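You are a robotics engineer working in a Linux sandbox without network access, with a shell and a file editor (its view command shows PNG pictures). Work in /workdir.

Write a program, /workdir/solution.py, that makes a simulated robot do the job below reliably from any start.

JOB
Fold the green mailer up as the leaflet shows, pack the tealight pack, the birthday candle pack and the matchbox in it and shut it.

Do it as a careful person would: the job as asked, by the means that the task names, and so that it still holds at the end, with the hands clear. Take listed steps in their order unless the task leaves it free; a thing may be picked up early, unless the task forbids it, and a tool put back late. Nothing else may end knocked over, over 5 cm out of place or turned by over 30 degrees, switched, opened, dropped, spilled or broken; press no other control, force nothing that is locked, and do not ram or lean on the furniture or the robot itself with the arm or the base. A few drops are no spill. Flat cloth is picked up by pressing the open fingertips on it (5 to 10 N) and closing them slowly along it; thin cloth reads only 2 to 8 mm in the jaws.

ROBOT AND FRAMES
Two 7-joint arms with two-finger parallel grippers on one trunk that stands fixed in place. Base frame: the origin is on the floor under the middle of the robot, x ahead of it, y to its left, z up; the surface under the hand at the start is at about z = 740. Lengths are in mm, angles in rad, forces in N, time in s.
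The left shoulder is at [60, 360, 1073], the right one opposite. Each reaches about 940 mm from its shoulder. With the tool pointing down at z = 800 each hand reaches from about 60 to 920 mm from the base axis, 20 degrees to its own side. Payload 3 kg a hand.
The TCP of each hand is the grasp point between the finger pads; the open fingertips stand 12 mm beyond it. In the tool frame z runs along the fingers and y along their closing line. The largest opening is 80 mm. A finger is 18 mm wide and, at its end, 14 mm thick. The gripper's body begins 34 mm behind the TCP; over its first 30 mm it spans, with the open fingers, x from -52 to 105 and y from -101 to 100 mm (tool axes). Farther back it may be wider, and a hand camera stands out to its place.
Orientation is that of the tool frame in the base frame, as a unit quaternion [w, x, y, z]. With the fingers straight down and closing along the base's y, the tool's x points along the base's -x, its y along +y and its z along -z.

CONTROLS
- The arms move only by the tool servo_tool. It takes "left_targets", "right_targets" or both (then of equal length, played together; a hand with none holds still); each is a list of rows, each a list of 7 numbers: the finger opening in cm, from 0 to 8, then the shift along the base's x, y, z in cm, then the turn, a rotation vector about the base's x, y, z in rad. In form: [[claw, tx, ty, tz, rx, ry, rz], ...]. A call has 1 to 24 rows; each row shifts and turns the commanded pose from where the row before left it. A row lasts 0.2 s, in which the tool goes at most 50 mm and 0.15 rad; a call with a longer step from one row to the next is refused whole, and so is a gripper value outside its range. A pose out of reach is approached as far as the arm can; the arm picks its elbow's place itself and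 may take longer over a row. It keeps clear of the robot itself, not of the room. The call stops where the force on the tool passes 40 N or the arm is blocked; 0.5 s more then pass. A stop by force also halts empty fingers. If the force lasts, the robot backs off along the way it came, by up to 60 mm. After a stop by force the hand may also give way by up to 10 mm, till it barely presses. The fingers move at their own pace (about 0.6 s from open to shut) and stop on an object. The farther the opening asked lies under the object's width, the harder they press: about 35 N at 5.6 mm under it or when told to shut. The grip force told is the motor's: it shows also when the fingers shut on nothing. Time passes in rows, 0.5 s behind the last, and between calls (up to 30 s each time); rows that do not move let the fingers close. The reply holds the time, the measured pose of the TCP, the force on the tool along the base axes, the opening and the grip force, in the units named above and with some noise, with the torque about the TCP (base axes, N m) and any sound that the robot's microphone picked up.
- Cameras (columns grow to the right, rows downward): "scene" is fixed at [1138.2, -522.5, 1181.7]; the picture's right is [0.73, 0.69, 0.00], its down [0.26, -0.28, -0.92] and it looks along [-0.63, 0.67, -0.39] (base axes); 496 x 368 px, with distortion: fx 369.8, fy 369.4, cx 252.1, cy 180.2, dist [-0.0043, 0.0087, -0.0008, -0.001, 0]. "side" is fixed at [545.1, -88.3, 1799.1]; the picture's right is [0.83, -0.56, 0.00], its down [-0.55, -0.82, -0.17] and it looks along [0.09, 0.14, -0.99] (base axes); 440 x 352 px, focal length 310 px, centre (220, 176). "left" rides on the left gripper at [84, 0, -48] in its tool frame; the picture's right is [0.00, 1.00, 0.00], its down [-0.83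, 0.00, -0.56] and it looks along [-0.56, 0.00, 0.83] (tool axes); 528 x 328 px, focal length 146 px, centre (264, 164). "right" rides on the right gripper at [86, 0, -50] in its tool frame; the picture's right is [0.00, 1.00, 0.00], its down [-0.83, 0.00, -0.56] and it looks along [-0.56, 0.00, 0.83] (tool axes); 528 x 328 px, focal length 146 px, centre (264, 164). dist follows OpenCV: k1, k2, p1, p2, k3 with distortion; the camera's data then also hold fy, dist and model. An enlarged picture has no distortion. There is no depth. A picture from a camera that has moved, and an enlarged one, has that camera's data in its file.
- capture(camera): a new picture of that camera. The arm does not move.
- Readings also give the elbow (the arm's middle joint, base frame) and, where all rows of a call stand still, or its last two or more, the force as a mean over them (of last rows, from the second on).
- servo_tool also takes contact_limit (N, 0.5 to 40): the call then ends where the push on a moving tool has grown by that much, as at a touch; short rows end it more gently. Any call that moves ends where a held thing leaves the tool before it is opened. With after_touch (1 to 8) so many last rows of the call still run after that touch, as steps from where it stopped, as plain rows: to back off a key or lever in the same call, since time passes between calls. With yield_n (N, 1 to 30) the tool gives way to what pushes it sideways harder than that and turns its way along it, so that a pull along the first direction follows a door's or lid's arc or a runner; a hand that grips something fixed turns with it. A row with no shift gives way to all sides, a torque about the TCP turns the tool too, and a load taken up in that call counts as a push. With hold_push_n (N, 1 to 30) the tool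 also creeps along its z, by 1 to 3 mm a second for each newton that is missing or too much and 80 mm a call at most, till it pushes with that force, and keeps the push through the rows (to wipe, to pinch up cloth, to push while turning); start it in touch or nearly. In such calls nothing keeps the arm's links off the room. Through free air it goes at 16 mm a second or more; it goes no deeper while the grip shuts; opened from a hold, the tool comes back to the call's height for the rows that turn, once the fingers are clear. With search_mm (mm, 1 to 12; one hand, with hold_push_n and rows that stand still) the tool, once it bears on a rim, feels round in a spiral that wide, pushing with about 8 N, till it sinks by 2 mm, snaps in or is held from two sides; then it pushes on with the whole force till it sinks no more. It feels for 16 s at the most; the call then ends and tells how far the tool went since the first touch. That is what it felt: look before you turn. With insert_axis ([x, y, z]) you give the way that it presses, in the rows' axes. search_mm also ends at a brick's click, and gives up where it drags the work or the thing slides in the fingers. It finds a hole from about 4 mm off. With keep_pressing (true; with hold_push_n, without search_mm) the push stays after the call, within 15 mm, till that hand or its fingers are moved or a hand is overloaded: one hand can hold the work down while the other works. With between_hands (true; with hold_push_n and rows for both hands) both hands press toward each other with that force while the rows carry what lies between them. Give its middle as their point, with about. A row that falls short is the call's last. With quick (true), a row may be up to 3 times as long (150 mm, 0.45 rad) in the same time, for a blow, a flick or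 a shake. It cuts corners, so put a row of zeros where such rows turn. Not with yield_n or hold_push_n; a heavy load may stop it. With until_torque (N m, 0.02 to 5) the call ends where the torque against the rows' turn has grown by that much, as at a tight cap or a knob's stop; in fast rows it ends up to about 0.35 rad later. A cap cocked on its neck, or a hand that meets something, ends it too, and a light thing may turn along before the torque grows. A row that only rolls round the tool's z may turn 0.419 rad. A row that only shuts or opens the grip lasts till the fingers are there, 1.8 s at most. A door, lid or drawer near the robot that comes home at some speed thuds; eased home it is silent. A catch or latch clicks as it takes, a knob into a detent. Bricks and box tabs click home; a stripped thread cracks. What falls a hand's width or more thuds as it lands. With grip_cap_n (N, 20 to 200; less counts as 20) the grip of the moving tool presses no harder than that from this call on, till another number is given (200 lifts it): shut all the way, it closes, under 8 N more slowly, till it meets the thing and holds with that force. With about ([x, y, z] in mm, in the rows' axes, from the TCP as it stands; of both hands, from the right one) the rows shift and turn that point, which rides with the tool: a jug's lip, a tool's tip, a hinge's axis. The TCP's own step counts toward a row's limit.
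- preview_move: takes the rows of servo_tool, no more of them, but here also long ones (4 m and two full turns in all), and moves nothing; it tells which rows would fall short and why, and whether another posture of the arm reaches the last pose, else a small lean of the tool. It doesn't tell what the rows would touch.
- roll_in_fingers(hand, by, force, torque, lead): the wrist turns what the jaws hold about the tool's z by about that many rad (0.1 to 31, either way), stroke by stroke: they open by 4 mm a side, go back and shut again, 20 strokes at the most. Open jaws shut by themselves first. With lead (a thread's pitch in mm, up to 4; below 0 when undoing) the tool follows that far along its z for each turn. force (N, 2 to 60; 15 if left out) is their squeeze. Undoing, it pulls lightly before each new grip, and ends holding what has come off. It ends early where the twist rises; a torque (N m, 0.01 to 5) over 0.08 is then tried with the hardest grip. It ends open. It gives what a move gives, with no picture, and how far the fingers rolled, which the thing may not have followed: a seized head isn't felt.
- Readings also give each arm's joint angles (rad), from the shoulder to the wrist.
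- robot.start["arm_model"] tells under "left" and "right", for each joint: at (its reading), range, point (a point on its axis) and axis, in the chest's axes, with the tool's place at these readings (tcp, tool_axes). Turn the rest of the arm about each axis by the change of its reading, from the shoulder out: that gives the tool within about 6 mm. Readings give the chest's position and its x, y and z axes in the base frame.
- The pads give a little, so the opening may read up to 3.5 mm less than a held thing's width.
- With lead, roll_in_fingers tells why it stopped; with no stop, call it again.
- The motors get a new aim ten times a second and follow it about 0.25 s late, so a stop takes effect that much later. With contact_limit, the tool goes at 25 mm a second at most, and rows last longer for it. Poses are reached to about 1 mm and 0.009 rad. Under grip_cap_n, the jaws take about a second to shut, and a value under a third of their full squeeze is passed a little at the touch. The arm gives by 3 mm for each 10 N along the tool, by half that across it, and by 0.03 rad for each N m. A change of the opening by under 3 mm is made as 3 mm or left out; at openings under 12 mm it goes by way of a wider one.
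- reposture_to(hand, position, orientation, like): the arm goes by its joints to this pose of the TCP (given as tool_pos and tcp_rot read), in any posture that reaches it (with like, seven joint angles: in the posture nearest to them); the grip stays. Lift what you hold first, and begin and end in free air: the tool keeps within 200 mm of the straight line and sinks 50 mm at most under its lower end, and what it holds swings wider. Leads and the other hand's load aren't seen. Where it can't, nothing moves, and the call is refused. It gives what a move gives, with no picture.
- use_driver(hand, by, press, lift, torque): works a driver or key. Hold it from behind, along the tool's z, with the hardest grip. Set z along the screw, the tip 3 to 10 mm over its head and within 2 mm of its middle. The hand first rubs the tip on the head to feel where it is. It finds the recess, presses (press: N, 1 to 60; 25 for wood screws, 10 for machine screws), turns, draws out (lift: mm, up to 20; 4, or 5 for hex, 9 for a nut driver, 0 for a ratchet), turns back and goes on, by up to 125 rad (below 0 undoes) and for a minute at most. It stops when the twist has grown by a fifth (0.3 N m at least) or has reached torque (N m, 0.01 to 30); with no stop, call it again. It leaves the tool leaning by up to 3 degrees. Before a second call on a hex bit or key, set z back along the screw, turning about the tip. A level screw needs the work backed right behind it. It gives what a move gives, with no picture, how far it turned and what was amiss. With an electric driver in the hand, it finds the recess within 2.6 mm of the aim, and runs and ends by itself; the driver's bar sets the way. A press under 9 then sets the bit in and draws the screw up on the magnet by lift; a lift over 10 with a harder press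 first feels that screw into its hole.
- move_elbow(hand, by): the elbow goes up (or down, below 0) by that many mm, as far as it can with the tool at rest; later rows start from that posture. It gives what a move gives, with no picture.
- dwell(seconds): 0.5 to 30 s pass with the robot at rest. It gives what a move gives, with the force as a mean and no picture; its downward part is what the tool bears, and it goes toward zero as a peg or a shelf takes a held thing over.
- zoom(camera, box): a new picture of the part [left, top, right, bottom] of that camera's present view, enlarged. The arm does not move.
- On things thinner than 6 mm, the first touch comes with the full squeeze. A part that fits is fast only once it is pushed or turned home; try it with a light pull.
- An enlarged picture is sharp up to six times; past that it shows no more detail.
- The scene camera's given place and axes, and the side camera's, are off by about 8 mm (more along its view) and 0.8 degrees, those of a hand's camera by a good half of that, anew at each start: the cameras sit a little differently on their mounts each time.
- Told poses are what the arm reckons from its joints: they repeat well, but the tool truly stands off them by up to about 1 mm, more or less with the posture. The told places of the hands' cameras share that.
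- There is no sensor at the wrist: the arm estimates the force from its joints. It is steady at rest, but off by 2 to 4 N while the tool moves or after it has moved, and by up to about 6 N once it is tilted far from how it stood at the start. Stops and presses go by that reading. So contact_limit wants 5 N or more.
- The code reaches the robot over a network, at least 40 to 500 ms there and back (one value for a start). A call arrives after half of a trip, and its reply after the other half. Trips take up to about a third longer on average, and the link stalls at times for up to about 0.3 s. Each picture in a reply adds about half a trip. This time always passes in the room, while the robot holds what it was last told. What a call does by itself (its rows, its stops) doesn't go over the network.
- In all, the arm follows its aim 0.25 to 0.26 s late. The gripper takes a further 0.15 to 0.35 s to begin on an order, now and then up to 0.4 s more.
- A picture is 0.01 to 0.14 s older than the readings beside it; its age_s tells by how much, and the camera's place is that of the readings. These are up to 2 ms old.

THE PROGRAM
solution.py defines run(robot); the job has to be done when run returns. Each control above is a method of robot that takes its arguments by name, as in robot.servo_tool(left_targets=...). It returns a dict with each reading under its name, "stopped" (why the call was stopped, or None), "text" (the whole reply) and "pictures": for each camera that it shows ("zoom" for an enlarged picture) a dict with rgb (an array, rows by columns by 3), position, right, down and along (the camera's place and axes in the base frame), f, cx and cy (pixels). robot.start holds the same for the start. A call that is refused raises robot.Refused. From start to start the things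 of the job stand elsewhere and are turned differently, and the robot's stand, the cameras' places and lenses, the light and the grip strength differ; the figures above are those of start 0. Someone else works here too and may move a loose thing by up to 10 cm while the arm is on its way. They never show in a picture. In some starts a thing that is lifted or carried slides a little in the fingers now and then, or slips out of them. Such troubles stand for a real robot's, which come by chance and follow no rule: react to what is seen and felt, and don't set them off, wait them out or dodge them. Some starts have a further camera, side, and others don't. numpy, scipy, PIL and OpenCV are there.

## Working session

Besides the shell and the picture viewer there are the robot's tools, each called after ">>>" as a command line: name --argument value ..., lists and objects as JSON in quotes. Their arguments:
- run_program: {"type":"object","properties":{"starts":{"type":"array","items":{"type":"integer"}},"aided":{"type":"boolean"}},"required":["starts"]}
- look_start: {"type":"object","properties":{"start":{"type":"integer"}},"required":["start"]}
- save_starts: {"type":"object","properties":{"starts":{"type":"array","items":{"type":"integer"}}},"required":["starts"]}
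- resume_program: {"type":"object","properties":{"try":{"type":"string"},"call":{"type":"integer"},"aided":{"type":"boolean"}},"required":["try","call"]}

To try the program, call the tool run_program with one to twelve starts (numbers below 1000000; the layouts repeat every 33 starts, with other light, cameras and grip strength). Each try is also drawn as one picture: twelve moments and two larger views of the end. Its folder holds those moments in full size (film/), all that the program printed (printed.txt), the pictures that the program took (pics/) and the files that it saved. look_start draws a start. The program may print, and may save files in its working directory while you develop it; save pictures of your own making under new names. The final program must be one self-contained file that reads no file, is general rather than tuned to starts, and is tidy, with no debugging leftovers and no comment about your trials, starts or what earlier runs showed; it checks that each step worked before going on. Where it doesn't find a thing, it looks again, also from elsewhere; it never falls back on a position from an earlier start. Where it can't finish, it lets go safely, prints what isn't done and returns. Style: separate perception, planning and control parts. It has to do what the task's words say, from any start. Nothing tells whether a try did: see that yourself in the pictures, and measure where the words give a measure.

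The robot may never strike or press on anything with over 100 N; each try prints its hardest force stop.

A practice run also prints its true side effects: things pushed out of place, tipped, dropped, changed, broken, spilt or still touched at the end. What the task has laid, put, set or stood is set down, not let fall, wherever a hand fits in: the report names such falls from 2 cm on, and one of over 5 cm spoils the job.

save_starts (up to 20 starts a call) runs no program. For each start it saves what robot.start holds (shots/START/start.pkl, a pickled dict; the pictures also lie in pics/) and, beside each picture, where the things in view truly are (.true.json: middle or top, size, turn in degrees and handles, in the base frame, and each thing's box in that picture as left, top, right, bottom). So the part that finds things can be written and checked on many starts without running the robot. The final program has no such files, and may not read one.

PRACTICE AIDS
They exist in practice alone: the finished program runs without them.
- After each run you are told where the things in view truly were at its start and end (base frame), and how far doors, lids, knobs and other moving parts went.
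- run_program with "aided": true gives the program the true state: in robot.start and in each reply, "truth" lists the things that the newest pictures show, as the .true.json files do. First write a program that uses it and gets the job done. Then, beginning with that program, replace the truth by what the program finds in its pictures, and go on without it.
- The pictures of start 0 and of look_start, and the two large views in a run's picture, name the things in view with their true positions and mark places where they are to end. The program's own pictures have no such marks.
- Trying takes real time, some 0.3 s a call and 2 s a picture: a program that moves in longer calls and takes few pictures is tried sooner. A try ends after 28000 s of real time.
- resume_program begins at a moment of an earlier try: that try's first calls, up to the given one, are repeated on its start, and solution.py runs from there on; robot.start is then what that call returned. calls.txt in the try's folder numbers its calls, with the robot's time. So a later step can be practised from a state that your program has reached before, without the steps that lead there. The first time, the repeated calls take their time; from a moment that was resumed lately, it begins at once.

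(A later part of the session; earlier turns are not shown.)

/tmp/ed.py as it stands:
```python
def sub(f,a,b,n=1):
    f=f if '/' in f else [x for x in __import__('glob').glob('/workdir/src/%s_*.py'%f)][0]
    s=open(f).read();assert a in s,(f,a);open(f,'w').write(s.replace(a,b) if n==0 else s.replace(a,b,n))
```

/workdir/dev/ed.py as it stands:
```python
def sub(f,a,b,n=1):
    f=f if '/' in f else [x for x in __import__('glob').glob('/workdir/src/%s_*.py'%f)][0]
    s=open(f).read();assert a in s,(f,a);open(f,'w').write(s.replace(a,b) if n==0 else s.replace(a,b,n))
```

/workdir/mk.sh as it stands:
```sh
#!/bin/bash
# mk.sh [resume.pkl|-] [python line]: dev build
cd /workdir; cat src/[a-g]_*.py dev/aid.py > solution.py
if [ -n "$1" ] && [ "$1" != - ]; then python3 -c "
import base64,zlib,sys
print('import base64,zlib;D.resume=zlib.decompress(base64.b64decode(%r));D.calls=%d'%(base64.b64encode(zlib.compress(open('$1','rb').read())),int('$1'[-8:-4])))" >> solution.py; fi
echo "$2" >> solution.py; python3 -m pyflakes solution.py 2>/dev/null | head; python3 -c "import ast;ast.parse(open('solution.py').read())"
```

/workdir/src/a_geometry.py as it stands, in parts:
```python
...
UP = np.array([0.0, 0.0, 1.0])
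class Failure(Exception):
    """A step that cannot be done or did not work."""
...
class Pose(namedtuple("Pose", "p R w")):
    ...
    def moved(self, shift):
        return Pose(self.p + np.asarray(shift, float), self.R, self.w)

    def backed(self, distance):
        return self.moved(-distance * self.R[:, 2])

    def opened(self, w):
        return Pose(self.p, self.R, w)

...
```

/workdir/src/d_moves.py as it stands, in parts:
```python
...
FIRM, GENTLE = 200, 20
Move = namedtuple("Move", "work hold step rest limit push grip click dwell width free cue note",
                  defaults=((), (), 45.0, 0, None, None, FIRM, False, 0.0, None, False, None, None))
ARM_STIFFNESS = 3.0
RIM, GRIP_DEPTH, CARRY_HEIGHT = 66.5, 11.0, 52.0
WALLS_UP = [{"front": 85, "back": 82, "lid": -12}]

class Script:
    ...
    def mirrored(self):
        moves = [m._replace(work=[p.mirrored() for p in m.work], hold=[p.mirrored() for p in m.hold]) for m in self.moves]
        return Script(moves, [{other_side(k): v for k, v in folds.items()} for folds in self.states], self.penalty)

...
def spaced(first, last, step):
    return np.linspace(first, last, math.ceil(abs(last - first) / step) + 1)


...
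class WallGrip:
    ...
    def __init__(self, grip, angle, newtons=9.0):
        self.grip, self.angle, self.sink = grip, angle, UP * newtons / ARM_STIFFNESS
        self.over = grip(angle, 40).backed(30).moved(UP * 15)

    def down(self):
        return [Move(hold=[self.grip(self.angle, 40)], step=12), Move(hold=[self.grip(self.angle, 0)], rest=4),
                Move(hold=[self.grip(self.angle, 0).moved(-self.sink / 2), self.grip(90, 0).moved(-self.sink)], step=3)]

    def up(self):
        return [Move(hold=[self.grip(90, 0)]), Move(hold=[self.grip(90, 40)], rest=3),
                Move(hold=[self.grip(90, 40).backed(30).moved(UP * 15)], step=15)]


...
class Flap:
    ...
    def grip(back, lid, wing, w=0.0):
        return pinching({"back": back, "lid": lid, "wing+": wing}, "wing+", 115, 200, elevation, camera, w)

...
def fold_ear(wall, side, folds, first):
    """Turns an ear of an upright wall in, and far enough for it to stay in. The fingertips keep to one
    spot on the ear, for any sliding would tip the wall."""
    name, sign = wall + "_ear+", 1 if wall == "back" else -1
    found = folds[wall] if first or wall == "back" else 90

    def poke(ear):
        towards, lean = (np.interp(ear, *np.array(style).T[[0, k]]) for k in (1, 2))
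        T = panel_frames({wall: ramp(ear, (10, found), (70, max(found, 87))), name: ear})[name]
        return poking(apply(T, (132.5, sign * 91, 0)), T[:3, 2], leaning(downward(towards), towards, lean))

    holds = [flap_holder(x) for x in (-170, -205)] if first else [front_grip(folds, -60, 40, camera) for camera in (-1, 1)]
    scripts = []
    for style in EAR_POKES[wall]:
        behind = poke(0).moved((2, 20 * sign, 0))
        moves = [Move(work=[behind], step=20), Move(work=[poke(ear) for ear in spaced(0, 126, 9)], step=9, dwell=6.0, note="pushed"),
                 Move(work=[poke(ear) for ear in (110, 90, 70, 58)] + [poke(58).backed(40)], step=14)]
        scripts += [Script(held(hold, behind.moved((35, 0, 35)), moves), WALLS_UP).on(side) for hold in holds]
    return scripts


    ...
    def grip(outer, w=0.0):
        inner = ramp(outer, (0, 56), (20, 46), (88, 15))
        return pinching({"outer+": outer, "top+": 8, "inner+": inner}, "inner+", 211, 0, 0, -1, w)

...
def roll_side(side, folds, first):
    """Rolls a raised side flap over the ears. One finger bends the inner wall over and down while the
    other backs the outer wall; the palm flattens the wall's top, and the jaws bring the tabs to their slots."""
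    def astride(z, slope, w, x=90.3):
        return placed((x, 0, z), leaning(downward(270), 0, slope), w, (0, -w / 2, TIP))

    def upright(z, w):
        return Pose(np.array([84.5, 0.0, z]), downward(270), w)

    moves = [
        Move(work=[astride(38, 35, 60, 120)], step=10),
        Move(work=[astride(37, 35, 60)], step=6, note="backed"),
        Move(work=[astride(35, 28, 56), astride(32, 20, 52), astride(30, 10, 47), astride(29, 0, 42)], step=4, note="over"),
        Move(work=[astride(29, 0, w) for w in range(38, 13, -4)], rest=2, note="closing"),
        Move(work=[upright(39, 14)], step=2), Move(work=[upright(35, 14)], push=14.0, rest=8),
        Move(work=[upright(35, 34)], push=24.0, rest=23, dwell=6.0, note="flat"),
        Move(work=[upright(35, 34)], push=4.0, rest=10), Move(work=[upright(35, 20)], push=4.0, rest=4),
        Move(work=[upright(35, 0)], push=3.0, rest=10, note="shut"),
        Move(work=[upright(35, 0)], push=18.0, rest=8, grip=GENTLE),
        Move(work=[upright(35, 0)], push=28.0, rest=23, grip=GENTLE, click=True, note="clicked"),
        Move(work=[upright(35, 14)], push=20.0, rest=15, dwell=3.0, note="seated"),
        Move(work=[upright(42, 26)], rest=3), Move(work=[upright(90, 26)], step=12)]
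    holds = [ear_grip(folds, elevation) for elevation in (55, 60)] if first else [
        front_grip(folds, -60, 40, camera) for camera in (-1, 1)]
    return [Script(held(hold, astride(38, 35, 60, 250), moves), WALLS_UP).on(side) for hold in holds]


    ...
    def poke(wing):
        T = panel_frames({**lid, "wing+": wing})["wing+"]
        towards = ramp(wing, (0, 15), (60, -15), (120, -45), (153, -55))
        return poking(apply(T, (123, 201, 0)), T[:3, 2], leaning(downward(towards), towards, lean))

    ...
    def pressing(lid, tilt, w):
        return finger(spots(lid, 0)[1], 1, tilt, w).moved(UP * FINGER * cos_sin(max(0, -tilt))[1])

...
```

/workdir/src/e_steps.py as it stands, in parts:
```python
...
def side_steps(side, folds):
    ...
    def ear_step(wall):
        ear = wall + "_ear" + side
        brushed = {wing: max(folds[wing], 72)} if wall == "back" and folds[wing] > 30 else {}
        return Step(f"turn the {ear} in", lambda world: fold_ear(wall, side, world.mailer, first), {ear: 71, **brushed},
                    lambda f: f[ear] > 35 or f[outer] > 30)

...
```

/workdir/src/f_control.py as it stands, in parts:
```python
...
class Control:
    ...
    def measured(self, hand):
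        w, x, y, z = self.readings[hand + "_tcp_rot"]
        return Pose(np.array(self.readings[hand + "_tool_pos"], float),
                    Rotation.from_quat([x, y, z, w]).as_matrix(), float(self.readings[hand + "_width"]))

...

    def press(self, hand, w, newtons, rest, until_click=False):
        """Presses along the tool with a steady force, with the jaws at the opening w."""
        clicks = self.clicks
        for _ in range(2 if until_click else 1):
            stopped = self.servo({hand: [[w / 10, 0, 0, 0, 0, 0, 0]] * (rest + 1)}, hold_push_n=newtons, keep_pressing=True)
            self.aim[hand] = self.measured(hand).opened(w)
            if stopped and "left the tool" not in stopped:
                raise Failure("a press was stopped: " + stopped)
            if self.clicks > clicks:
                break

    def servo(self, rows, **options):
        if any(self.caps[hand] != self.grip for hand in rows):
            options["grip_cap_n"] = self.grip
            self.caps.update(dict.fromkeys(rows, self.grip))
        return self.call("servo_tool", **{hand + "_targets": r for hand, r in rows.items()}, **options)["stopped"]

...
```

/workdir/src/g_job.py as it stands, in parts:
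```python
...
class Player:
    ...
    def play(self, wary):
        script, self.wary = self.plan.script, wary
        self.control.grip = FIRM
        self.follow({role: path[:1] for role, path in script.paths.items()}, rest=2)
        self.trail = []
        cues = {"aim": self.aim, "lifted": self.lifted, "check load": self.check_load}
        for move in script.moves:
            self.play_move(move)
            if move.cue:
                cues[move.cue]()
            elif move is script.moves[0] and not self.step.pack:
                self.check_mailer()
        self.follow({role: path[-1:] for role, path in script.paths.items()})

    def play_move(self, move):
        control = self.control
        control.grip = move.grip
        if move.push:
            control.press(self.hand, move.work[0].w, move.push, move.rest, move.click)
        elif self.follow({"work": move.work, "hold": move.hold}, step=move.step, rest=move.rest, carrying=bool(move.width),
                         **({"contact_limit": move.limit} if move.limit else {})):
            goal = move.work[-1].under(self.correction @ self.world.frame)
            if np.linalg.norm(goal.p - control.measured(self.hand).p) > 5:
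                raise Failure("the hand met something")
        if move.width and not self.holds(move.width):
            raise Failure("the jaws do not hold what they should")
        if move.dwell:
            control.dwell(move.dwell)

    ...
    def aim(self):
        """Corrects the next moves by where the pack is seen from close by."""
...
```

```bash
cd /workdir && python3 - <<'E'
exec(open('/workdir/dev/ed.py').read())
sub('d','grip click dwell','grip spare dwell')
sub('d','''        self.over = grip(angle, 40).backed(30).moved(UP * 15)

    def down(self):
        return [Move(hold=[self.grip(self.angle, 40)], step=12), Move(hold=[self.grip(self.angle, 0)], rest=4),
''','''        self.over = grip(angle, 40).backed(75)

    def down(self):
        return [Move(hold=[self.grip(self.angle, 40)], step=12), Move(hold=[self.grip(self.angle, 0)], rest=4),
''')
sub('d','''Move(hold=[self.grip(90, 40).backed(30).moved(UP * 15)], step=15)]''','''Move(hold=[self.grip(90, 40).backed(75)], step=15)]''')
sub('d','''    moves = [
        Move(work=[astride(38, 35, 60, 120)], step=10),''','''    def pressing(w, newtons, rest, **more):
        return Move(work=[upright(35, w)], push=newtons, rest=rest, **more)

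    flatten = [pressing(34, 4.0, 8), pressing(34, 24.0, 23, dwell=6.0, note="flat"), pressing(34, 4.0, 10), pressing(20, 4.0, 4),
               pressing(0, 3.0, 10, note="shut"), pressing(0, 18.0, 8, grip=GENTLE), pressing(0, 28.0, 23, grip=GENTLE)]
    seat = pressing(14, 20.0, 15, dwell=2.0, note="seated")
    again = [move._replace(spare=True) for move in flatten] + [seat]
    moves = [
        Move(work=[astride(38, 35, 60, 120)], step=10),''')
s=open('src/d_moves.py').read()
a=s.index('        Move(work=[upright(39, 14)], step=2)');b=s.index('    holds = [ear_grip')
s=s[:a]+'''        Move(work=[upright(39, 14)], step=2), pressing(14, 14.0, 8), *flatten, seat, *again, *again,
        Move(work=[upright(42, 26)], rest=3), Move(work=[upright(90, 26), upright(110, 26).moved((80, -60, 0))], step=12)]
'''+s[b:]
open('src/d_moves.py','w').write(s)
sub('d','''spaced(0, 126, 9)], step=9, dwell=6.0, note="pushed"),
                 Move(work=[poke(ear) for ear in (110, 90, 70, 58)] + [poke(58).backed(40)], step=14)]''','''spaced(0, most, 9)], step=9, dwell=6.0, note="pushed"),
                 Move(work=[poke(ear) for ear in (120, 105, 90, 78, 66)] + [poke(66).backed(40)], step=14)]''')
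sub('d','''    found = folds[wall] if first or wall == "back" else 90
''','''    found = folds[wall] if first or wall == "back" else 90
    most = 131 if first and wall == "front" else 140
''')
sub('src/e_steps.py','{ear: 71, **brushed}','{ear: 78, **brushed}')
sub('f','''    def press(self, hand, w, newtons, rest, until_click=False):
        """Presses along the tool with a steady force, with the jaws at the opening w."""
        clicks = self.clicks
        for _ in range(2 if until_click else 1):
            stopped = self.servo({hand: [[w / 10, 0, 0, 0, 0, 0, 0]] * (rest + 1)}, hold_push_n=newtons, keep_pressing=True)
            self.aim[hand] = self.measured(hand).opened(w)
            if stopped and "left the tool" not in stopped:
                raise Failure("a press was stopped: " + stopped)
            if self.clicks > clicks:
                break
''','''    def press(self, hand, w, newtons, rest):
        """Presses along the tool with a steady force, with the jaws at the opening w."""
        stopped = self.servo({hand: [[w / 10, 0, 0, 0, 0, 0, 0]] * (rest + 1)}, hold_push_n=newtons, keep_pressing=True)
        self.aim[hand] = self.measured(hand).opened(w)
        if stopped and "left the tool" not in stopped:
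            raise Failure("a press was stopped: " + stopped)
''')
sub('g','move.push, move.rest, move.click)','move.push, move.rest)')
sub('g','''        self.trail = []
        cues =''','''        self.trail, self.control.clicks = [], 0
        cues =''')
sub('g','''        for move in script.moves:
            self.play_move(move)
''','''        for move in script.moves:
            if move.spare and self.control.clicks >= TABS:
                continue
            self.play_move(move)
''')
sub('d','ARM_STIFFNESS = 3.0\n','ARM_STIFFNESS = 3.0\nTABS = 2\n')
E
grep -n "click" src/*.py; grep -n "E+\|E-" runs/096_start7/steps.txt runs/096_start3/steps.txt | cut -c1-70; ./mk.sh runs/096_start7/w_0172.pkl "D.loud=True;D.stop='roll+'"; ls runs/096_start7/w_*
```

```text
src/f_control.py:15:        self.clicks = 0
src/f_control.py:35:        self.clicks += str(reply.get("heard")).count("click")
src/g_job.py:169:        self.trail, self.control.clicks = [], 0
src/g_job.py:172:            if move.spare and self.control.clicks >= TABS:
runs/096_start7/steps.txt:7:#203 backE- l1.0 ok0.82 e0,-1,1 be-=66/68 
runs/096_start7/steps.txt:8:#228 frontE- l0.5 ok0.86 e0,-2,0 fe-=69/78
runs/096_start3/steps.txt:6:#172 >backE+ r1.1 ok0.71 e0,-1,-0 at 585,1
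runs/096_start3/steps.txt:7:#191 backE+ r1.0 ok0.81 e-0,-0,-0 be+=71
runs/096_start3/steps.txt:8:#217 frontE+ r1.1 ok0.86 e-1,-0,-0 fe+=72/
runs/096_start3/steps.txt:11:#321 backE- l1.0 ok0.72 e0,-1,0 be-=66/60
runs/096_start3/steps.txt:12:#350 frontE- l1.0 ok0.65 e-0,-0,0 fe-=70/
runs/096_start7/w_0050.pkl
runs/096_start7/w_0086.pkl
runs/096_start7/w_0122.pkl
runs/096_start7/w_0145.pkl
runs/096_start7/w_0172.pkl
runs/096_start7/w_0203.pkl
runs/096_start7/w_0228.pkl
runs/096_start7/w_0252.pkl
runs/096_start7/w_0289.pkl
```

```bash
cd /workdir && ./mk.sh runs/096_start7/w_0203.pkl "D.loud=True;D.stop='roll the side+'"
```

```text
(no output)
```

>>> resume_program --try "runs/096_start7" --call 203 --aided true

```text
start 7: the program ran to its end; ended at 931 s after 331 calls; force stops 0; side effects: none; picture: runs/097_start7/film.png
truly, at the start (base frame, mm): green mailer middle [618.0, 115.0, 741.0], turned -6.0 degrees; tealight pack middle [586.0, -100.0, 749.0], turned -86.0 degrees; green mailer inside top [618.0, 119.0, 743.0], turned -6.0 degrees; birthday candle pack middle [727.0, -175.0, 748.0], turned 139.0 degrees; matchbox middle [750.0, -105.0, 748.0], turned -24.0 degrees; green mailer left back ear middle [517.0, 216.0, 741.0], turned to 0.0 degrees (shut 90.0, open 0.0); green mailer left outer wall middle [498.0, 128.0, 741.0], turned to -0.0 degrees (shut 90.0, open 0.0); green mailer back wall middle [628.0, 206.0, 741.0], turned to -0.0 degrees (shut 90.0, open 0.0); green mailer left wall top middle [462.0, 132.0, 741.0], turned to 0.0 degrees (shut 90.0, open 0.0); green mailer left lid wing middle [537.0, 307.0, 741.0], turned to 0.0 degrees (shut 90.0, open 0.0); green mailer left inner wall middle [427.0, 135.0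, 741.0], turned to 0.0 degrees (shut 90.0, open 0.0); green mailer lid middle [637.0, 295.0, 741.0], turned to -0.0 degrees (shut 90.0, open 0.0); green mailer left front ear middle [498.0, 37.0, 741.0], turned to -0.0 degrees (shut 90.0, open 0.0); green mailer front wall middle [608.0, 24.0, 741.0], turned to 0.0 degrees (shut 90.0, open 0.0); green mailer right back ear middle [738.0, 193.0, 741.0], turned to 0.0 degrees (shut 90.0, open 0.0); green mailer right outer wall middle [738.0, 102.0, 741.0], turned to -0.0 degrees (shut 90.0, open 0.0)
truly, at the end (base frame, mm): green mailer middle [566.0, 59.0, 741.0], turned -87.0 degrees; tealight pack middle [796.0, -314.0, 749.0], turned -85.0 degrees; green mailer inside top [570.0, 59.0, 743.0], turned -87.0 degrees; birthday candle pack middle [727.0, -175.0, 748.0], turned 139.0 degrees; matchbox middle [750.0, -105.0, 748.0], turned -24.0 degrees; green mailer tuck flap middle [658.0, 63.0, 946.0], turned to -1.1 degrees (shut 90.0, open 0.0); green mailer right lid wing middle [644.0, -39.0, 863.0], turned to -0.7 degrees (shut 90.0, open 0.0); green mailer left lid wing middle [612.0, 135.0, 868.0], turned to 95.9 degrees (shut 90.0, open 0.0); green mailer right wall top middle [570.0, -27.0, 807.0], turned to 89.2 degrees (shut 90.0, open 0.0); green mailer lid middle [639.0, 62.0, 863.0], turned to -11.8 degrees (shut 90.0, open 0.0); green mailer left wall top middle [562.0, 144.0, 807.0], turned to 87.0 degrees (shut 90.0, open 0.0); green mailer right outer wall middle [570.0, -30.0, 774.0], turned to 89.6 degrees (shut 90.0, open 0.0); green mailer right inner wall middle [570.0, -23.0, 775.0], turned to 90.1 degrees (shut 90.0, open 0.0); green mailer left front ear middle [529.0, 142.0, 773.0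], turned to 89.5 degrees (shut 90.0, open 0.0); green mailer left inner wall middle [562.0, 140.0, 775.0], turned to 92.3 degrees (shut 90.0, open 0.0); green mailer left outer wall middle [562.0, 147.0, 774.0], turned to 89.6 degrees (shut 90.0, open 0.0)
truly, parts that move: green mailer left back ear turns from 90 (shut) to 0 (open) degrees: 0 at the start, -9 to 129.5 on the way, 89.5 at the end; green mailer left outer wall turns from 90 (shut) to 0 (open) degrees: -0 at the start, -0 to 90.4 on the way, 89.6 at the end; green mailer back wall turns from 90 (shut) to 0 (open) degrees: -0 at the start, -0 to 105.8 on the way, 89 at the end; green mailer left wall top turns from 90 (shut) to 0 (open) degrees: 0 at the start, -0.5 to 91.3 on the way, 87 at the end; green mailer left lid wing turns from 90 (shut) to 0 (open) degrees: 0 at the start, 0 to 151.3 on the way, 95.9 at the end; green mailer left inner wall turns from 90 (shut) to 0 (open) degrees: 0 at the start, 0 to 129.2 on the way, 92.3 at the end; green mailer lid turns from 90 (shut) to 0 (open) degrees: -0 at the start, -26.9 to 0.1 on the way, -11.8 at the end; green mailer left front ear turns from 90 (shut) to 0 (open) degrees: -0 at the start, -24.5 to 135.9 on the way, 89.5 at the end
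#207 backE- l1.0 ok0.83 e-0,-2,-0 B=69 be-=72/75 w-=53/64
#233 frontE- l0.5 ok0.87 e0,-2,0 fe-=73/80 w-=62
#258 >raise- r1.0 ok0.85 e-0,-0,0 at 559,61,-85
#280 raise- l1.0 ok0.82 e-1,-1,0 fe-=73/83 o-=48 t-=17/0 i-=14/36
#318 roll- l1.0 ok0.81 e0,-0,0 B=90 fe-=90 be-=90 o-=90 t-=90/87 i-=90/92 w-=68/96
#374 >backE+ r1.1 ok0.85 e0,-0,-0 at 560,59,-85 w-=91/96
#397 backE+ r1.0 ok0.86 e-0,-1,-0 be+=77
#425 frontE+ r1.0 ok0.78 e0,-1,-0 fe+=79/89
#453 raise+ r1.0 ok0.69 e-1,1,-0 fe+=79/89 be+=77/84 o+=51/47 t+=15/-0 i+=12/37
#489 roll+ r1.0 ok0.83 e-1,-0,-0 fe+=90 be+=90 o+=90 t+=90 i+=90
```

```bash
cd /workdir && ./mk.sh && grep -c "seated" runs/097_start7/trace.txt; grep "click" runs/097_start7/trace.txt | cut -c1-60,150-220
```

```text
12
#357 roll- ser seated be+=4 i-=92 @-3.8,5.2,1.1,z1 l(-88,2,3
#515 roll+ ser seated B=88 t-=87 i-=92 @-0.3,1.2,0.3,z0 l(-6
```

>>> run_program --starts '[9,10,11,12,13,14]' --aided true

```text
start 9: the program ran to its end; ended at 918 s after 648 calls; force stops 0; side effects: none; picture: runs/098_start9/film.png
truly, at the start (base frame, mm): green mailer middle [520.0, 238.0, 741.0], turned -32.0 degrees; tealight pack middle [802.0, 17.0, 749.0], turned 26.0 degrees; green mailer inside top [522.0, 242.0, 743.0], turned -32.0 degrees; birthday candle pack middle [851.0, -93.0, 748.0], turned -78.0 degrees; matchbox middle [765.0, 203.0, 748.0], turned 138.0 degrees; green mailer left back ear middle [473.0, 373.0, 741.0], turned to 0.0 degrees (shut 90.0, open 0.0); green mailer right front ear middle [567.0, 103.0, 741.0], turned to -0.0 degrees (shut 90.0, open 0.0); green mailer left outer wall middle [417.0, 302.0, 741.0], turned to -0.0 degrees (shut 90.0, open 0.0); green mailer back wall middle [568.0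, 316.0, 741.0], turned to -0.0 degrees (shut 90.0, open 0.0); green mailer left wall top middle [387.0, 321.0, 741.0], turned to 0.0 degrees (shut 90.0, open 0.0); green mailer left lid wing middle [530.0, 446.0, 741.0], turned to 0.0 degrees (shut 90.0, open 0.0); green mailer left inner wall middle [357.0, 339.0, 741.0], turned to 0.0 degrees (shut 90.0, open 0.0); green mailer lid middle [615.0, 393.0, 741.0], turned to -0.0 degrees (shut 90.0, open 0.0); green mailer left front ear middle [378.0, 220.0, 741.0], turned to -0.0 degrees (shut 90.0, open 0.0); green mailer front wall middle [472.0, 161.0, 741.0], turned to 0.0 degrees (shut 90.0, open 0.0); green mailer right back ear middle [662.0, 257.0, 741.0], turned to 0.0 degrees (shut 90.0, open 0.0)
truly, at the end (base frame, mm): green mailer middle [330.0, 259.0, 741.0], turned -105.0 degrees; tealight pack middle [342.0, 239.0, 752.0], turned -15.0 degrees; green mailer inside top [334.0, 258.0, 743.0], turned -105.0 degrees; birthday candle pack middle [346.0, 285.0, 751.0], turned 169.0 degrees; matchbox middle [765.0, 203.0, 748.0], turned 138.0 degrees; green mailer tuck flap middle [410.0, 238.0, 948.0], turned to -1.0 degrees (shut 90.0, open 0.0); green mailer lid middle [397.0, 242.0, 863.0], turned to -8.2 degrees (shut 90.0, open 0.0); green mailer right lid wing middle [370.0, 144.0, 864.0], turned to 0.4 degrees (shut 90.0, open 0.0); green mailer left lid wing middle [395.0, 325.0, 868.0], turned to 83.9 degrees (shut 90.0, open 0.0); green mailer back wall middle [388.0, 244.0, 774.0], turned to 89.2 degrees (shut 90.0, open 0.0); green mailer right wall top middle [308.0, 177.0, 807.0], turned to 89.2 degrees (shut 90.0, open 0.0); green mailer left wall top middle [353.0, 342.0, 807.0], turned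 to 87.1 degrees (shut 90.0, open 0.0); green mailer right inner wall middle [309.0, 181.0, 775.0], turned to 90.2 degrees (shut 90.0, open 0.0); green mailer right outer wall middle [307.0, 174.0, 774.0], turned to 89.6 degrees (shut 90.0, open 0.0); green mailer left inner wall middle [352.0, 338.0, 775.0], turned to 92.3 degrees (shut 90.0, open 0.0); green mailer left outer wall middle [353.0, 345.0, 774.0], turned to 89.6 degrees (shut 90.0, open 0.0)
truly, parts that move: green mailer left back ear turns from 90 (shut) to 0 (open) degrees: 0 at the start, -11.5 to 130.1 on the way, 89.5 at the end; green mailer right front ear turns from 90 (shut) to 0 (open) degrees: -0 at the start, -25.3 to 134.8 on the way, 89.5 at the end; green mailer left outer wall turns from 90 (shut) to 0 (open) degrees: -0 at the start, -0 to 90.5 on the way, 89.6 at the end; green mailer back wall turns from 90 (shut) to 0 (open) degrees: -0 at the start, -0 to 105 on the way, 89.2 at the end; green mailer left wall top turns from 90 (shut) to 0 (open) degrees: 0 at the start, -0.3 to 88.8 on the way, 87.1 at the end; green mailer left lid wing turns from 90 (shut) to 0 (open) degrees: 0 at the start, 0 to 149.2 on the way, 83.9 at the end; green mailer left inner wall turns from 90 (shut) to 0 (open) degrees: 0 at the start, 0 to 129.7 on the way, 92.3 at the end; green mailer lid turns from 90 (shut) to 0 (open) degrees: -0 at the start, -24.3 to 0.1 on the way, -8.2 at the end
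4 cams e-0.2,0.2,0.1
  heard #633 thud, thud
  REFUSED #633 reposture_to was refused: it found no way there; nothing moved
Stopped: the mailer's state is not to be made out. Still to do: pack the matchbox, fold the wing+, fold the wing-, fold the tuck flap, shut the lid.

start 10: the program ran to its end; ended at 1356 s after 853 calls; force stops 2, the hardest at 59 N; side effects: none; picture: runs/098_start10/film.png
truly, at the start (base frame, mm): green mailer middle [497.0, 140.0, 741.0], turned 32.0 degrees; tealight pack middle [656.0, -65.0, 749.0], turned -103.0 degrees; green mailer inside top [495.0, 143.0, 743.0], turned 32.0 degrees; birthday candle pack middle [558.0, -93.0, 748.0], turned 57.0 degrees; matchbox middle [414.0, -149.0, 748.0], turned 63.0 degrees; yellow tea towel middle [732.0, -257.0, 761.0], its own corners [[827.0, -175.0, 741.0], [780.0, -263.0, 741.0], [784.0, -347.0, 741.0], [559.0, -200.0, 741.0]], 24% lying open; green mailer right outer wall middle [599.0, 204.0, 741.0], turned to -0.0 degrees (shut 90.0, open 0.0); green mailer right back ear middle [543.0, 275.0, 741.0], turned to 0.0 degrees (shut 90.0, open 0.0); green mailer right wall top middle [629.0, 223.0, 741.0], turned to 0.0 degrees (shut 90.0, open 0.0); green mailer right inner wall middle [659.0, 242.0, 741.0], turned to 0.0 degrees (shut 90.0, open 0.0); green mailer back wall middle [448.0, 217.0, 741.0], turned to -0.0 degrees (shut 90.0, open 0.0); green mailer right front ear middle [639.0, 123.0, 741.0], turned to -0.0 degrees (shut 90.0, open 0.0); green mailer left front ear middle [451.0, 4.0, 741.0], turned to -0.0 degrees (shut 90.0, open 0.0); green mailer front wall middle [545.0, 63.0, 741.0], turned to 0.0 degrees (shut 90.0, open 0.0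); green mailer right lid wing middle [485.0, 348.0, 741.0], turned to 0.0 degrees (shut 90.0, open 0.0); green mailer lid middle [400.0, 293.0, 741.0], turned to -0.0 degrees (shut 90.0, open 0.0)
truly, at the end (base frame, mm): green mailer middle [552.0, 161.0, 741.0], turned -99.0 degrees; tealight pack middle [564.0, 134.0, 752.0], turned 171.0 degrees; green mailer inside top [556.0, 161.0, 743.0], turned -99.0 degrees; birthday candle pack middle [565.0, 184.0, 751.0], turned -9.0 degrees; matchbox middle [578.0, 134.0, 770.0], turned 171.0 degrees; green mailer lid middle [553.0, 161.0, 804.0], turned to 91.4 degrees (shut 90.0, open 0.0); green mailer right wall top middle [539.0, 77.0, 807.0], turned to 88.1 degrees (shut 90.0, open 0.0); green mailer left wall top middle [565.0, 245.0, 806.0], turned to 92.9 degrees (shut 90.0, open 0.0); green mailer front wall middle [493.0, 170.0, 774.0], turned to 89.5 degrees (shut 90.0, open 0.0); green mailer tuck flap middle [496.0, 170.0, 773.0], turned to 88.2 degrees (shut 90.0, open 0.0); green mailer left lid wing middle [564.0, 234.0, 780.0], turned to 97.2 degrees (shut 90.0, open 0.0); green mailer right lid wing middle [541.0, 85.0, 780.0], turned to 90.6 degrees (shut 90.0, open 0.0); green mailer right inner wall middle [540.0, 81.0, 775.0], turned to 91.2 degrees (shut 90.0, open 0.0); green mailer left inner wall middle [564.0, 242.0, 774.0], turned to 86.5 degrees (shut 90.0, open 0.0); green mailer right outer wall middle [539.0, 74.0, 774.0], turned to 89.6 degrees (shut 90.0, open 0.0); green mailer left outer wall middle [565.0, 249.0, 774.0], turned to 89.6 degrees (shut 90.0, open 0.0)
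truly, parts that move: green mailer right outer wall turns from 90 (shut) to 0 (open) degrees: -0 at the start, -1.2 to 90.4 on the way, 89.6 at the end; green mailer right back ear turns from 90 (shut) to 0 (open) degrees: 0 at the start, -1.5 to 137.3 on the way, 89.5 at the end; green mailer right wall top turns from 90 (shut) to 0 (open) degrees: 0 at the start, -0.9 to 90.7 on the way, 88.1 at the end; green mailer right inner wall turns from 90 (shut) to 0 (open) degrees: 0 at the start, 0 to 130.7 on the way, 91.2 at the end; green mailer back wall turns from 90 (shut) to 0 (open) degrees: -0 at the start, -0.1 to 105.9 on the way, 89.7 at the end; green mailer right front ear turns from 90 (shut) to 0 (open) degrees: -0 at the start, -24.6 to 150.9 on the way, 89.5 at the end; green mailer left front ear turns from 90 (shut) to 0 (open) degrees: -0 at the start, -24.6 to 135.2 on the way, 89.5 at the end; green mailer front wall turns from 90 (shut) to 0 (open) degrees: 0 at the start, 0 to 147 on the way, 89.5 at the end
4 cams e-0.1,0.7,0.1
Trying to slide the mailer to stand the front wall up: the left hand fell short of its aim.
While letting go: the left hand fell short of its aim.
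While letting go: the left hand fell short of its aim.
Trying to roll the side- in: the left hand fell short of its aim.
While letting go: the left hand fell short of its aim.
#324 roll- l1.0 ok0.68 e1,-0,-0 B=91 fe-=90 be-=90 o-=90 t-=90/87 i-=90/92 w-=61/97
  STOP #492 stopped in row 7 (left hand): the force on the tool passed its limit at 49 N (the readings are from 
Trying to raise the side+: a move was stopped: stopped in row 2 (left hand): the force on the tool changed by as much as was asked; the commanded pose now lies on the row's line, as far along as the tool got.
#507 raise+ r1.0 ok0.63 e1,1,-0 fe+=78/89 o+=47 t+=22/-0 i+=9/36 p1,2,-0
  STOP #561 stopped in row 7 (left hand): the force on the tool passed its limit at 59 N (the readings are from 
Trying to roll the side+ in: a move was stopped: stopped in row 2 (left hand): the force on the tool changed by as much as was asked; the commanded pose now lies on the row's line, as far along as the tool got.
#576 roll+ r1.1 ok0.62 e-0,0,-0 fe+=90 be+=90 o+=90 t+=90 i+=90
#621 pack candle r1.0 a[ 0. -1.] c[ 1. -0.] ok0.60W e-1,2,-0 IN -24,2,3,90 true [-23.2   2.   11. ]
#675 pack tealight r1.0 a[-0. -5.] c[0. 0.] ok0.57W e-1,2,-1 IN 28,-1,20,90 true [25.2  3.7 12. ]
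#759 wing+ r1.0 ok0.53W e-1,-0,0 w+=90
#792 tuck flap l1.0 ok0.58W e-1,0,0 lid=-15/-17 tuck=66
The mailer is folded, packed and shut.

start 11: the program ran to its end; ended at 1096 s after 743 calls; force stops 0; side effects: none; picture: runs/098_start11/film.png
truly, at the start (base frame, mm): green mailer middle [517.0, 126.0, 741.0], turned -1.0 degrees; tealight pack middle [832.0, 47.0, 749.0], turned 50.0 degrees; green mailer inside top [517.0, 130.0, 743.0], turned -1.0 degrees; birthday candle pack middle [744.0, -199.0, 748.0], turned 46.0 degrees; matchbox middle [703.0, -82.0, 748.0], turned 142.0 degrees; green mailer lid middle [521.0, 307.0, 741.0], turned to -0.0 degrees (shut 90.0, open 0.0); green mailer back wall middle [519.0, 218.0, 741.0], turned to -0.0 degrees (shut 90.0, open 0.0); green mailer right lid wing middle [622.0, 306.0, 741.0], turned to 0.0 degrees (shut 90.0, open 0.0); green mailer tuck flap middle [523.0, 393.0, 741.0], turned to -0.0 degrees (shut 90.0, open 0.0); green mailer left lid wing middle [420.0, 310.0, 741.0], turned to 0.0 degrees (shut 90.0, open 0.0); green mailer right back ear middle [630.0, 214.0, 741.0], turned to 0.0 degrees (shut 90.0, open 0.0); green mailer left back ear middle [408.0, 218.0, 741.0], turned to 0.0 degrees (shut 90.0, open 0.0); green mailer right front ear middle [626.0, 33.0, 741.0], turned to -0.0 degrees (shut 90.0, open 0.0); green mailer right outer wall middle [638.0, 123.0, 741.0], turned to -0.0 degrees (shut 90.0, open 0.0); green mailer front wall middle [515.0, 35.0, 741.0], turned to 0.0 degrees (shut 90.0, open 0.0); green mailer left outer wall middle [396.0, 128.0, 741.0], turned to -0.0 degrees (shut 90.0, open 0.0)
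truly, at the end (base frame, mm): green mailer middle [556.0, 60.0, 741.0], turned -85.0 degrees; tealight pack middle [562.0, 33.0, 752.0], turned 5.0 degrees; green mailer inside top [560.0, 60.0, 743.0], turned -85.0 degrees; birthday candle pack middle [556.0, 87.0, 751.0], turned 6.0 degrees; matchbox middle [562.0, 34.0, 770.0], turned 5.0 degrees; green mailer lid middle [556.0, 60.0, 804.0], turned to 91.1 degrees (shut 90.0, open 0.0); green mailer left wall top middle [548.0, 145.0, 806.0], turned to 93.7 degrees (shut 90.0, open 0.0); green mailer right wall top middle [564.0, -25.0, 807.0], turned to 88.2 degrees (shut 90.0, open 0.0); green mailer tuck flap middle [502.0, 55.0, 773.0], turned to 93.0 degrees (shut 90.0, open 0.0); green mailer front wall middle [497.0, 55.0, 774.0], turned to 89.4 degrees (shut 90.0, open 0.0); green mailer left lid wing middle [549.0, 137.0, 780.0], turned to 89.1 degrees (shut 90.0, open 0.0); green mailer right lid wing middle [564.0, -17.0, 780.0], turned to 89.5 degrees (shut 90.0, open 0.0); green mailer back wall middle [614.0, 65.0, 774.0], turned to 91.1 degrees (shut 90.0, open 0.0); green mailer left inner wall middle [548.0, 141.0, 774.0], turned to 85.6 degrees (shut 90.0, open 0.0); green mailer right inner wall middle [563.0, -21.0, 775.0], turned to 91.1 degrees (shut 90.0, open 0.0); green mailer left outer wall middle [548.0, 148.0, 774.0], turned to 89.6 degrees (shut 90.0, open 0.0)
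truly, parts that move: green mailer lid turns from 90 (shut) to 0 (open) degrees: -0 at the start, -28.5 to 91.5 on the way, 91.1 at the end; green mailer back wall turns from 90 (shut) to 0 (open) degrees: -0 at the start, -0 to 106.2 on the way, 91.1 at the end; green mailer right lid wing turns from 90 (shut) to 0 (open) degrees: 0 at the start, 0 to 153.1 on the way, 89.5 at the end; green mailer tuck flap turns from 90 (shut) to 0 (open) degrees: -0 at the start, -12 to 157.2 on the way, 93 at the end; green mailer left lid wing turns from 90 (shut) to 0 (open) degrees: 0 at the start, 0 to 140.8 on the way, 89.1 at the end; green mailer right back ear turns from 90 (shut) to 0 (open) degrees: 0 at the start, -1.2 to 133.7 on the way, 89.5 at the end; green mailer left back ear turns from 90 (shut) to 0 (open) degrees: 0 at the start, -11.5 to 131.7 on the way, 89.5 at the end; green mailer right front ear turns from 90 (shut) to 0 (open) degrees: -0 at the start, -23.4 to 136.1 on the way, 89.5 at the end
4 cams e1.0,-0.3,0.1
#605 pack matchbox r1.1 a[ 0. -0.] c[0. 0.] ok0.66W e1,-2,-0 IN 24,-1,20,91 true [22.9 -1.8 30. ]
The mailer is folded, packed and shut.

start 12: the program ran to its end; ended at 1467 s after 1079 calls; force stops 9, the hardest at 48 N; side effects: none; picture: runs/098_start12/film.png
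truly, at the start (base frame, mm): green mailer middle [474.0, 53.0, 741.0], turned -48.0 degrees; tealight pack middle [685.0, -155.0, 749.0], turned -35.0 degrees; green mailer inside top [477.0, 56.0, 743.0], turned -48.0 degrees; birthday candle pack middle [821.0, -38.0, 748.0], turned -87.0 degrees; matchbox middle [796.0, -203.0, 748.0], turned 54.0 degrees; green mailer lid middle [609.0, 175.0, 741.0], turned to -0.0 degrees (shut 90.0, open 0.0); green mailer tuck flap middle [673.0, 232.0, 741.0], turned to -0.0 degrees (shut 90.0, open 0.0); green mailer left lid wing middle [542.0, 250.0, 741.0], turned to 0.0 degrees (shut 90.0, open 0.0); green mailer back wall middle [542.0, 115.0, 741.0], turned to -0.0 degrees (shut 90.0, open 0.0); green mailer right lid wing middle [677.0, 100.0, 741.0], turned to 0.0 degrees (shut 90.0, open 0.0); green mailer left back ear middle [467.0, 196.0, 741.0], turned to 0.0 degrees (shut 90.0, open 0.0); green mailer right back ear middle [616.0, 31.0, 741.0], turned to 0.0 degrees (shut 90.0, open 0.0); mailer leaflet middle [859.0, 304.0, 873.0], turned -47.0 degrees; green mailer left outer wall middle [393.0, 143.0, 741.0], turned to -0.0 degrees (shut 90.0, open 0.0); green mailer right outer wall middle [555.0, -37.0, 741.0], turned to -0.0 degrees (shut 90.0, open 0.0); green mailer left wall top middle [369.0, 170.0, 741.0], turned to 0.0 degrees (shut 90.0, open 0.0)
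truly, at the end (base frame, mm): green mailer middle [765.0, 122.0, 741.0], turned -81.0 degrees; tealight pack middle [776.0, 89.0, 752.0], turned -171.0 degrees; green mailer inside top [769.0, 123.0, 743.0], turned -81.0 degrees; birthday candle pack middle [763.0, 156.0, 751.0], turned -171.0 degrees; matchbox middle [785.0, 93.0, 770.0], turned 9.0 degrees; green mailer tuck flap middle [699.0, 111.0, 868.0], turned to 32.1 degrees (shut 90.0, open 0.0); green mailer front wall middle [707.0, 113.0, 774.0], turned to 90.8 degrees (shut 90.0, open 0.0)
truly, parts that move: green mailer lid turns from 90 (shut) to 0 (open) degrees: -0 at the start, -23.4 to 89.2 on the way, 57.4 at the end; green mailer tuck flap turns from 90 (shut) to 0 (open) degrees: -0 at the start, -10.8 to 160.2 on the way, 32.1 at the end; green mailer left lid wing turns from 90 (shut) to 0 (open) degrees: 0 at the start, 0 to 143.3 on the way, 88.4 at the end; green mailer back wall turns from 90 (shut) to 0 (open) degrees: -0 at the start, -0 to 104.7 on the way, 90.4 at the end; green mailer right lid wing turns from 90 (shut) to 0 (open) degrees: 0 at the start, -0.1 to 152.3 on the way, 89.2 at the end; green mailer left back ear turns from 90 (shut) to 0 (open) degrees: 0 at the start, -7.4 to 132.9 on the way, 89.5 at the end; green mailer right back ear turns from 90 (shut) to 0 (open) degrees: 0 at the start, -1.1 to 133.1 on the way, 89.5 at the end; green mailer left outer wall turns from 90 (shut) to 0 (open) degrees: -0 at the start, -0 to 90.4 on the way, 89.6 at the end
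l changed by as much as was asked; the commanded pose now lies on the row's line, as far along as the tool got.
  STOP #954 stopped in row 4 (right hand): the force on the tool passed its limit at 45 N (the readings are from
Trying to slide the mailer to fold the tuck flap: a move was stopped: stopped in row 3 (right hand): the force on the tool changed by as much as was asked; the commanded pose now lies on the row's line, as far along as the tool got.
  STOP #970 stopped in row 4 (right hand): the force on the tool passed its limit at 44 N (the readings are from
Trying to slide the mailer to fold the tuck flap: a move was stopped: stopped in row 3 (right hand): the force on the tool changed by as much as was asked; the commanded pose now lies on the row's line, as far along as the tool got.
  STOP #986 stopped in row 4 (right hand): the force on the tool passed its limit at 45 N (the readings are from
Trying to slide the mailer to fold the tuck flap: a move was stopped: stopped in row 3 (right hand): the force on the tool changed by as much as was asked; the commanded pose now lies on the row's line, as far along as the tool got.
  STOP #1002 stopped in row 4 (right hand): the force on the tool passed its limit at 45 N (the readings are from
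Trying to slide the mailer to fold the tuck flap: a move was stopped: stopped in row 3 (right hand): the force on the tool changed by as much as was asked; the commanded pose now lies on the row's line, as far along as the tool got.
Trying to slide the mailer to fold the tuck flap: the mailer has moved.
  STOP #1036 stopped in row 4 (right hand): the force on the tool passed its limit at 44 N (the readings are from
Trying to slide the mailer to fold the tuck flap: a move was stopped: stopped in row 3 (right hand): the force on the tool changed by as much as was asked; the commanded pose now lies on the row's line, as far along as the tool got.
Trying to slide the mailer to fold the tuck flap: the mailer has moved.
  STOP #1067 stopped in row 4 (left hand): the force on the tool passed its limit at 48 N (the readings are from 
Trying to slide the mailer to fold the tuck flap: a move was stopped: stopped in row 3 (left hand): the force on the tool changed by as much as was asked; the commanded pose now lies on the row's line, as far along as the tool got.
#1059 >tuck flap l1.1 ok0.56W e-2,-2,0 at 763,120,-80 w-=89
Stopped: could not slide the mailer to fold the tuck flap. Still to do: fold the tuck flap, shut the lid.

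start 13: the program ran to its end; ended at 1015 s after 622 calls; force stops 0; side effects: order lights on the floor; picture: runs/098_start13/film.png
truly, at the start (base frame, mm): green mailer middle [520.0, 237.0, 741.0], turned -45.0 degrees; tealight pack middle [569.0, -61.0, 749.0], turned 89.0 degrees; green mailer inside top [523.0, 240.0, 743.0], turned -45.0 degrees; birthday candle pack middle [702.0, -87.0, 748.0], turned -65.0 degrees; matchbox middle [794.0, 93.0, 748.0], turned 19.0 degrees; green mailer left outer wall middle [435.0, 322.0, 741.0], turned to -0.0 degrees (shut 90.0, open 0.0); green mailer left wall top middle [409.0, 348.0, 741.0], turned to 0.0 degrees (shut 90.0, open 0.0); green mailer left back ear middle [505.0, 380.0, 741.0], turned to 0.0 degrees (shut 90.0, open 0.0); green mailer left inner wall middle [384.0, 372.0, 741.0], turned to 0.0 degrees (shut 90.0, open 0.0); green mailer left front ear middle [378.0, 251.0, 741.0], turned to -0.0 degrees (shut 90.0, open 0.0); green mailer back wall middle [585.0, 302.0, 741.0], turned to -0.0 degrees (shut 90.0, open 0.0); green mailer left lid wing middle [577.0, 438.0, 741.0], turned to 0.0 degrees (shut 90.0, open 0.0); green mailer front wall middle [456.0, 172.0, 741.0], turned to 0.0 degrees (shut 90.0, open 0.0); green mailer lid middle [648.0, 366.0, 741.0], turned to -0.0 degrees (shut 90.0, open 0.0); green mailer right inner wall middle [657.0, 102.0, 741.0], turned to 0.0 degrees (shut 90.0, open 0.0); green mailer right front ear middle [536.0, 95.0, 741.0], turned to -0.0 degrees (shut 90.0, open 0.0)
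truly, at the end (base frame, mm): green mailer middle [560.0, 89.0, 741.0], turned -86.0 degrees; tealight pack middle [559.0, -223.0, 21.0], turned 170.0 degrees; green mailer inside top [564.0, 90.0, 743.0], turned -86.0 degrees; birthday candle pack middle [557.0, 113.0, 751.0], turned -176.0 degrees; matchbox middle [794.0, 93.0, 748.0], turned 19.0 degrees; door lever middle [609.0, 978.0, 1021.0], turned to -0.0 degrees (shut 0.0, open 40.0)
truly, parts that move: green mailer left outer wall turns from 90 (shut) to 0 (open) degrees: -0 at the start, -0 to 90.5 on the way, 89.6 at the end; green mailer left wall top turns from 90 (shut) to 0 (open) degrees: 0 at the start, -1.2 to 91 on the way, 87.8 at the end; green mailer left back ear turns from 90 (shut) to 0 (open) degrees: 0 at the start, -17.4 to 130 on the way, 89.5 at the end; green mailer left inner wall turns from 90 (shut) to 0 (open) degrees: 0 at the start, 0 to 130.8 on the way, 91.5 at the end; green mailer left front ear turns from 90 (shut) to 0 (open) degrees: -0 at the start, -25 to 149.4 on the way, 89.5 at the end; green mailer back wall turns from 90 (shut) to 0 (open) degrees: -0 at the start, -0 to 107 on the way, 89.2 at the end; green mailer left lid wing turns from 90 (shut) to 0 (open) degrees: 0 at the start, 0 to 143.2 on the way, 82.9 at the end; green mailer front wall turns from 90 (shut) to 0 (open) degrees: 0 at the start, 0 to 147.1 on the way, 89.5 at the end
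4 cams e0.6,0.7,0.1
  MOVED tealight pack #176-177 [ -12. -156. -728.]
  heard #177 thud
Trying to pack the tealight pack: the tealight pack has moved.
Stopped: the tealight pack is not to be seen. Still to do: pack the tealight pack, pack the matchbox, fold the wing+, fold the wing-, fold the tuck flap, shut the lid.

start 14: the program ran to its end; ended at 1336 s after 796 calls; force stops 2, the hardest at 40 N; side effects: none; picture: runs/098_start14/film.png
truly, at the start (base frame, mm): green mailer middle [517.0, 133.0, 741.0], turned -59.0 degrees; tealight pack middle [667.0, -271.0, 749.0], turned 155.0 degrees; green mailer inside top [520.0, 135.0, 743.0], turned -59.0 degrees; birthday candle pack middle [759.0, -216.0, 748.0], turned 138.0 degrees; matchbox middle [674.0, -145.0, 748.0], turned 115.0 degrees; green mailer back wall middle [595.0, 181.0, 741.0], turned to -0.0 degrees (shut 90.0, open 0.0); green mailer front wall middle [439.0, 86.0, 741.0], turned to 0.0 degrees (shut 90.0, open 0.0); green mailer right outer wall middle [579.0, 30.0, 741.0], turned to -0.0 degrees (shut 90.0, open 0.0); green mailer left outer wall middle [454.0, 237.0, 741.0], turned to -0.0 degrees (shut 90.0, open 0.0); green mailer right back ear middle [651.0, 85.0, 741.0], turned to 0.0 degrees (shut 90.0, open 0.0); green mailer left back ear middle [536.0, 275.0, 741.0], turned to 0.0 degrees (shut 90.0, open 0.0); green mailer right front ear middle [497.0, -9.0, 741.0], turned to -0.0 degrees (shut 90.0, open 0.0); green mailer right wall top middle [598.0, -1.0, 741.0], turned to 0.0 degrees (shut 90.0, open 0.0); green mailer left front ear middle [382.0, 182.0, 741.0], turned to -0.0 degrees (shut 90.0, open 0.0); green mailer left wall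 top middle [436.0, 268.0, 741.0], turned to 0.0 degrees (shut 90.0, open 0.0); green mailer lid middle [672.0, 227.0, 741.0], turned to -0.0 degrees (shut 90.0, open 0.0)
truly, at the end (base frame, mm): green mailer middle [543.0, 30.0, 741.0], turned -86.0 degrees; tealight pack middle [550.0, 3.0, 752.0], turned 4.0 degrees; green mailer inside top [547.0, 31.0, 743.0], turned -86.0 degrees; birthday candle pack middle [546.0, 57.0, 751.0], turned 4.0 degrees; matchbox middle [547.0, 5.0, 770.0], turned 6.0 degrees; green mailer lid middle [543.0, 30.0, 804.0], turned to 91.2 degrees (shut 90.0, open 0.0); green mailer left wall top middle [536.0, 115.0, 807.0], turned to 83.1 degrees (shut 90.0, open 0.0); green mailer right wall top middle [549.0, -55.0, 807.0], turned to 88.3 degrees (shut 90.0, open 0.0); green mailer tuck flap middle [489.0, 26.0, 773.0], turned to 93.9 degrees (shut 90.0, open 0.0); green mailer front wall middle [483.0, 26.0, 774.0], turned to 89.4 degrees (shut 90.0, open 0.0); green mailer left lid wing middle [537.0, 105.0, 780.0], turned to 95.0 degrees (shut 90.0, open 0.0); green mailer right lid wing middle [549.0, -47.0, 780.0], turned to 89.3 degrees (shut 90.0, open 0.0); green mailer back wall middle [601.0, 35.0, 774.0], turned to 91.1 degrees (shut 90.0, open 0.0); green mailer left inner wall middle [536.0, 111.0, 775.0], turned to 96.2 degrees (shut 90.0, open 0.0); green mailer right inner wall middle [549.0, -51.0, 775.0], turned to 91.0 degrees (shut 90.0, open 0.0); green mailer left outer wall middle [536.0, 119.0, 774.0], turned to 89.6 degrees (shut 90.0, open 0.0)
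truly, parts that move: green mailer back wall turns from 90 (shut) to 0 (open) degrees: -0 at the start, -0.1 to 106.8 on the way, 91.1 at the end; green mailer front wall turns from 90 (shut) to 0 (open) degrees: 0 at the start, 0 to 148 on the way, 89.4 at the end; green mailer right outer wall turns from 90 (shut) to 0 (open) degrees: -0 at the start, -0 to 90.4 on the way, 89.6 at the end; green mailer left outer wall turns from 90 (shut) to 0 (open) degrees: -0 at the start, -0 to 90.4 on the way, 89.6 at the end; green mailer right back ear turns from 90 (shut) to 0 (open) degrees: 0 at the start, -1 to 138.6 on the way, 89.5 at the end; green mailer left back ear turns from 90 (shut) to 0 (open) degrees: 0 at the start, -12.6 to 130.5 on the way, 89.5 at the end; green mailer right front ear turns from 90 (shut) to 0 (open) degrees: -0 at the start, -27.7 to 151.1 on the way, 89.5 at the end; green mailer right wall top turns from 90 (shut) to 0 (open) degrees: 0 at the start, -1.1 to 91.3 on the way, 88.3 at the end
4 cams e-0.4,-0.3,-0.0
  STOP #100 stopped in row 1 (right hand): the force on the tool passed its limit at 40 N (the readings are from
  STOP #160 stopped in row 3 (right hand): the force on the tool passed its limit at 40 N (the readings are from
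  MOVED matchbox #310-311 [4. 0. 0.]
#706 shut lid l1.1 ok0.62 e-1,1,-0 lid=84/91 t-=90/83 i-=90/96
#724 shut lid l1.1 ok0.60 e-1,1,0 lid=83/91 tuck=86/94 t-=90/83 i-=90/96
#742 shut lid l1.1 ok0.62 e-1,1,-0 lid=83/91 tuck=86/94 t-=90/83 i-=90/96
#760 shut lid l1.1 ok0.61 e-1,1,-0 lid=83/91 tuck=87/94 t-=90/83 i-=90/96
#778 shut lid l1.1 ok0.58 e-1,0,-0 lid=83/91 t-=90/83 i-=90/96
Stopped: could not shut the lid. Still to do: shut the lid.
```

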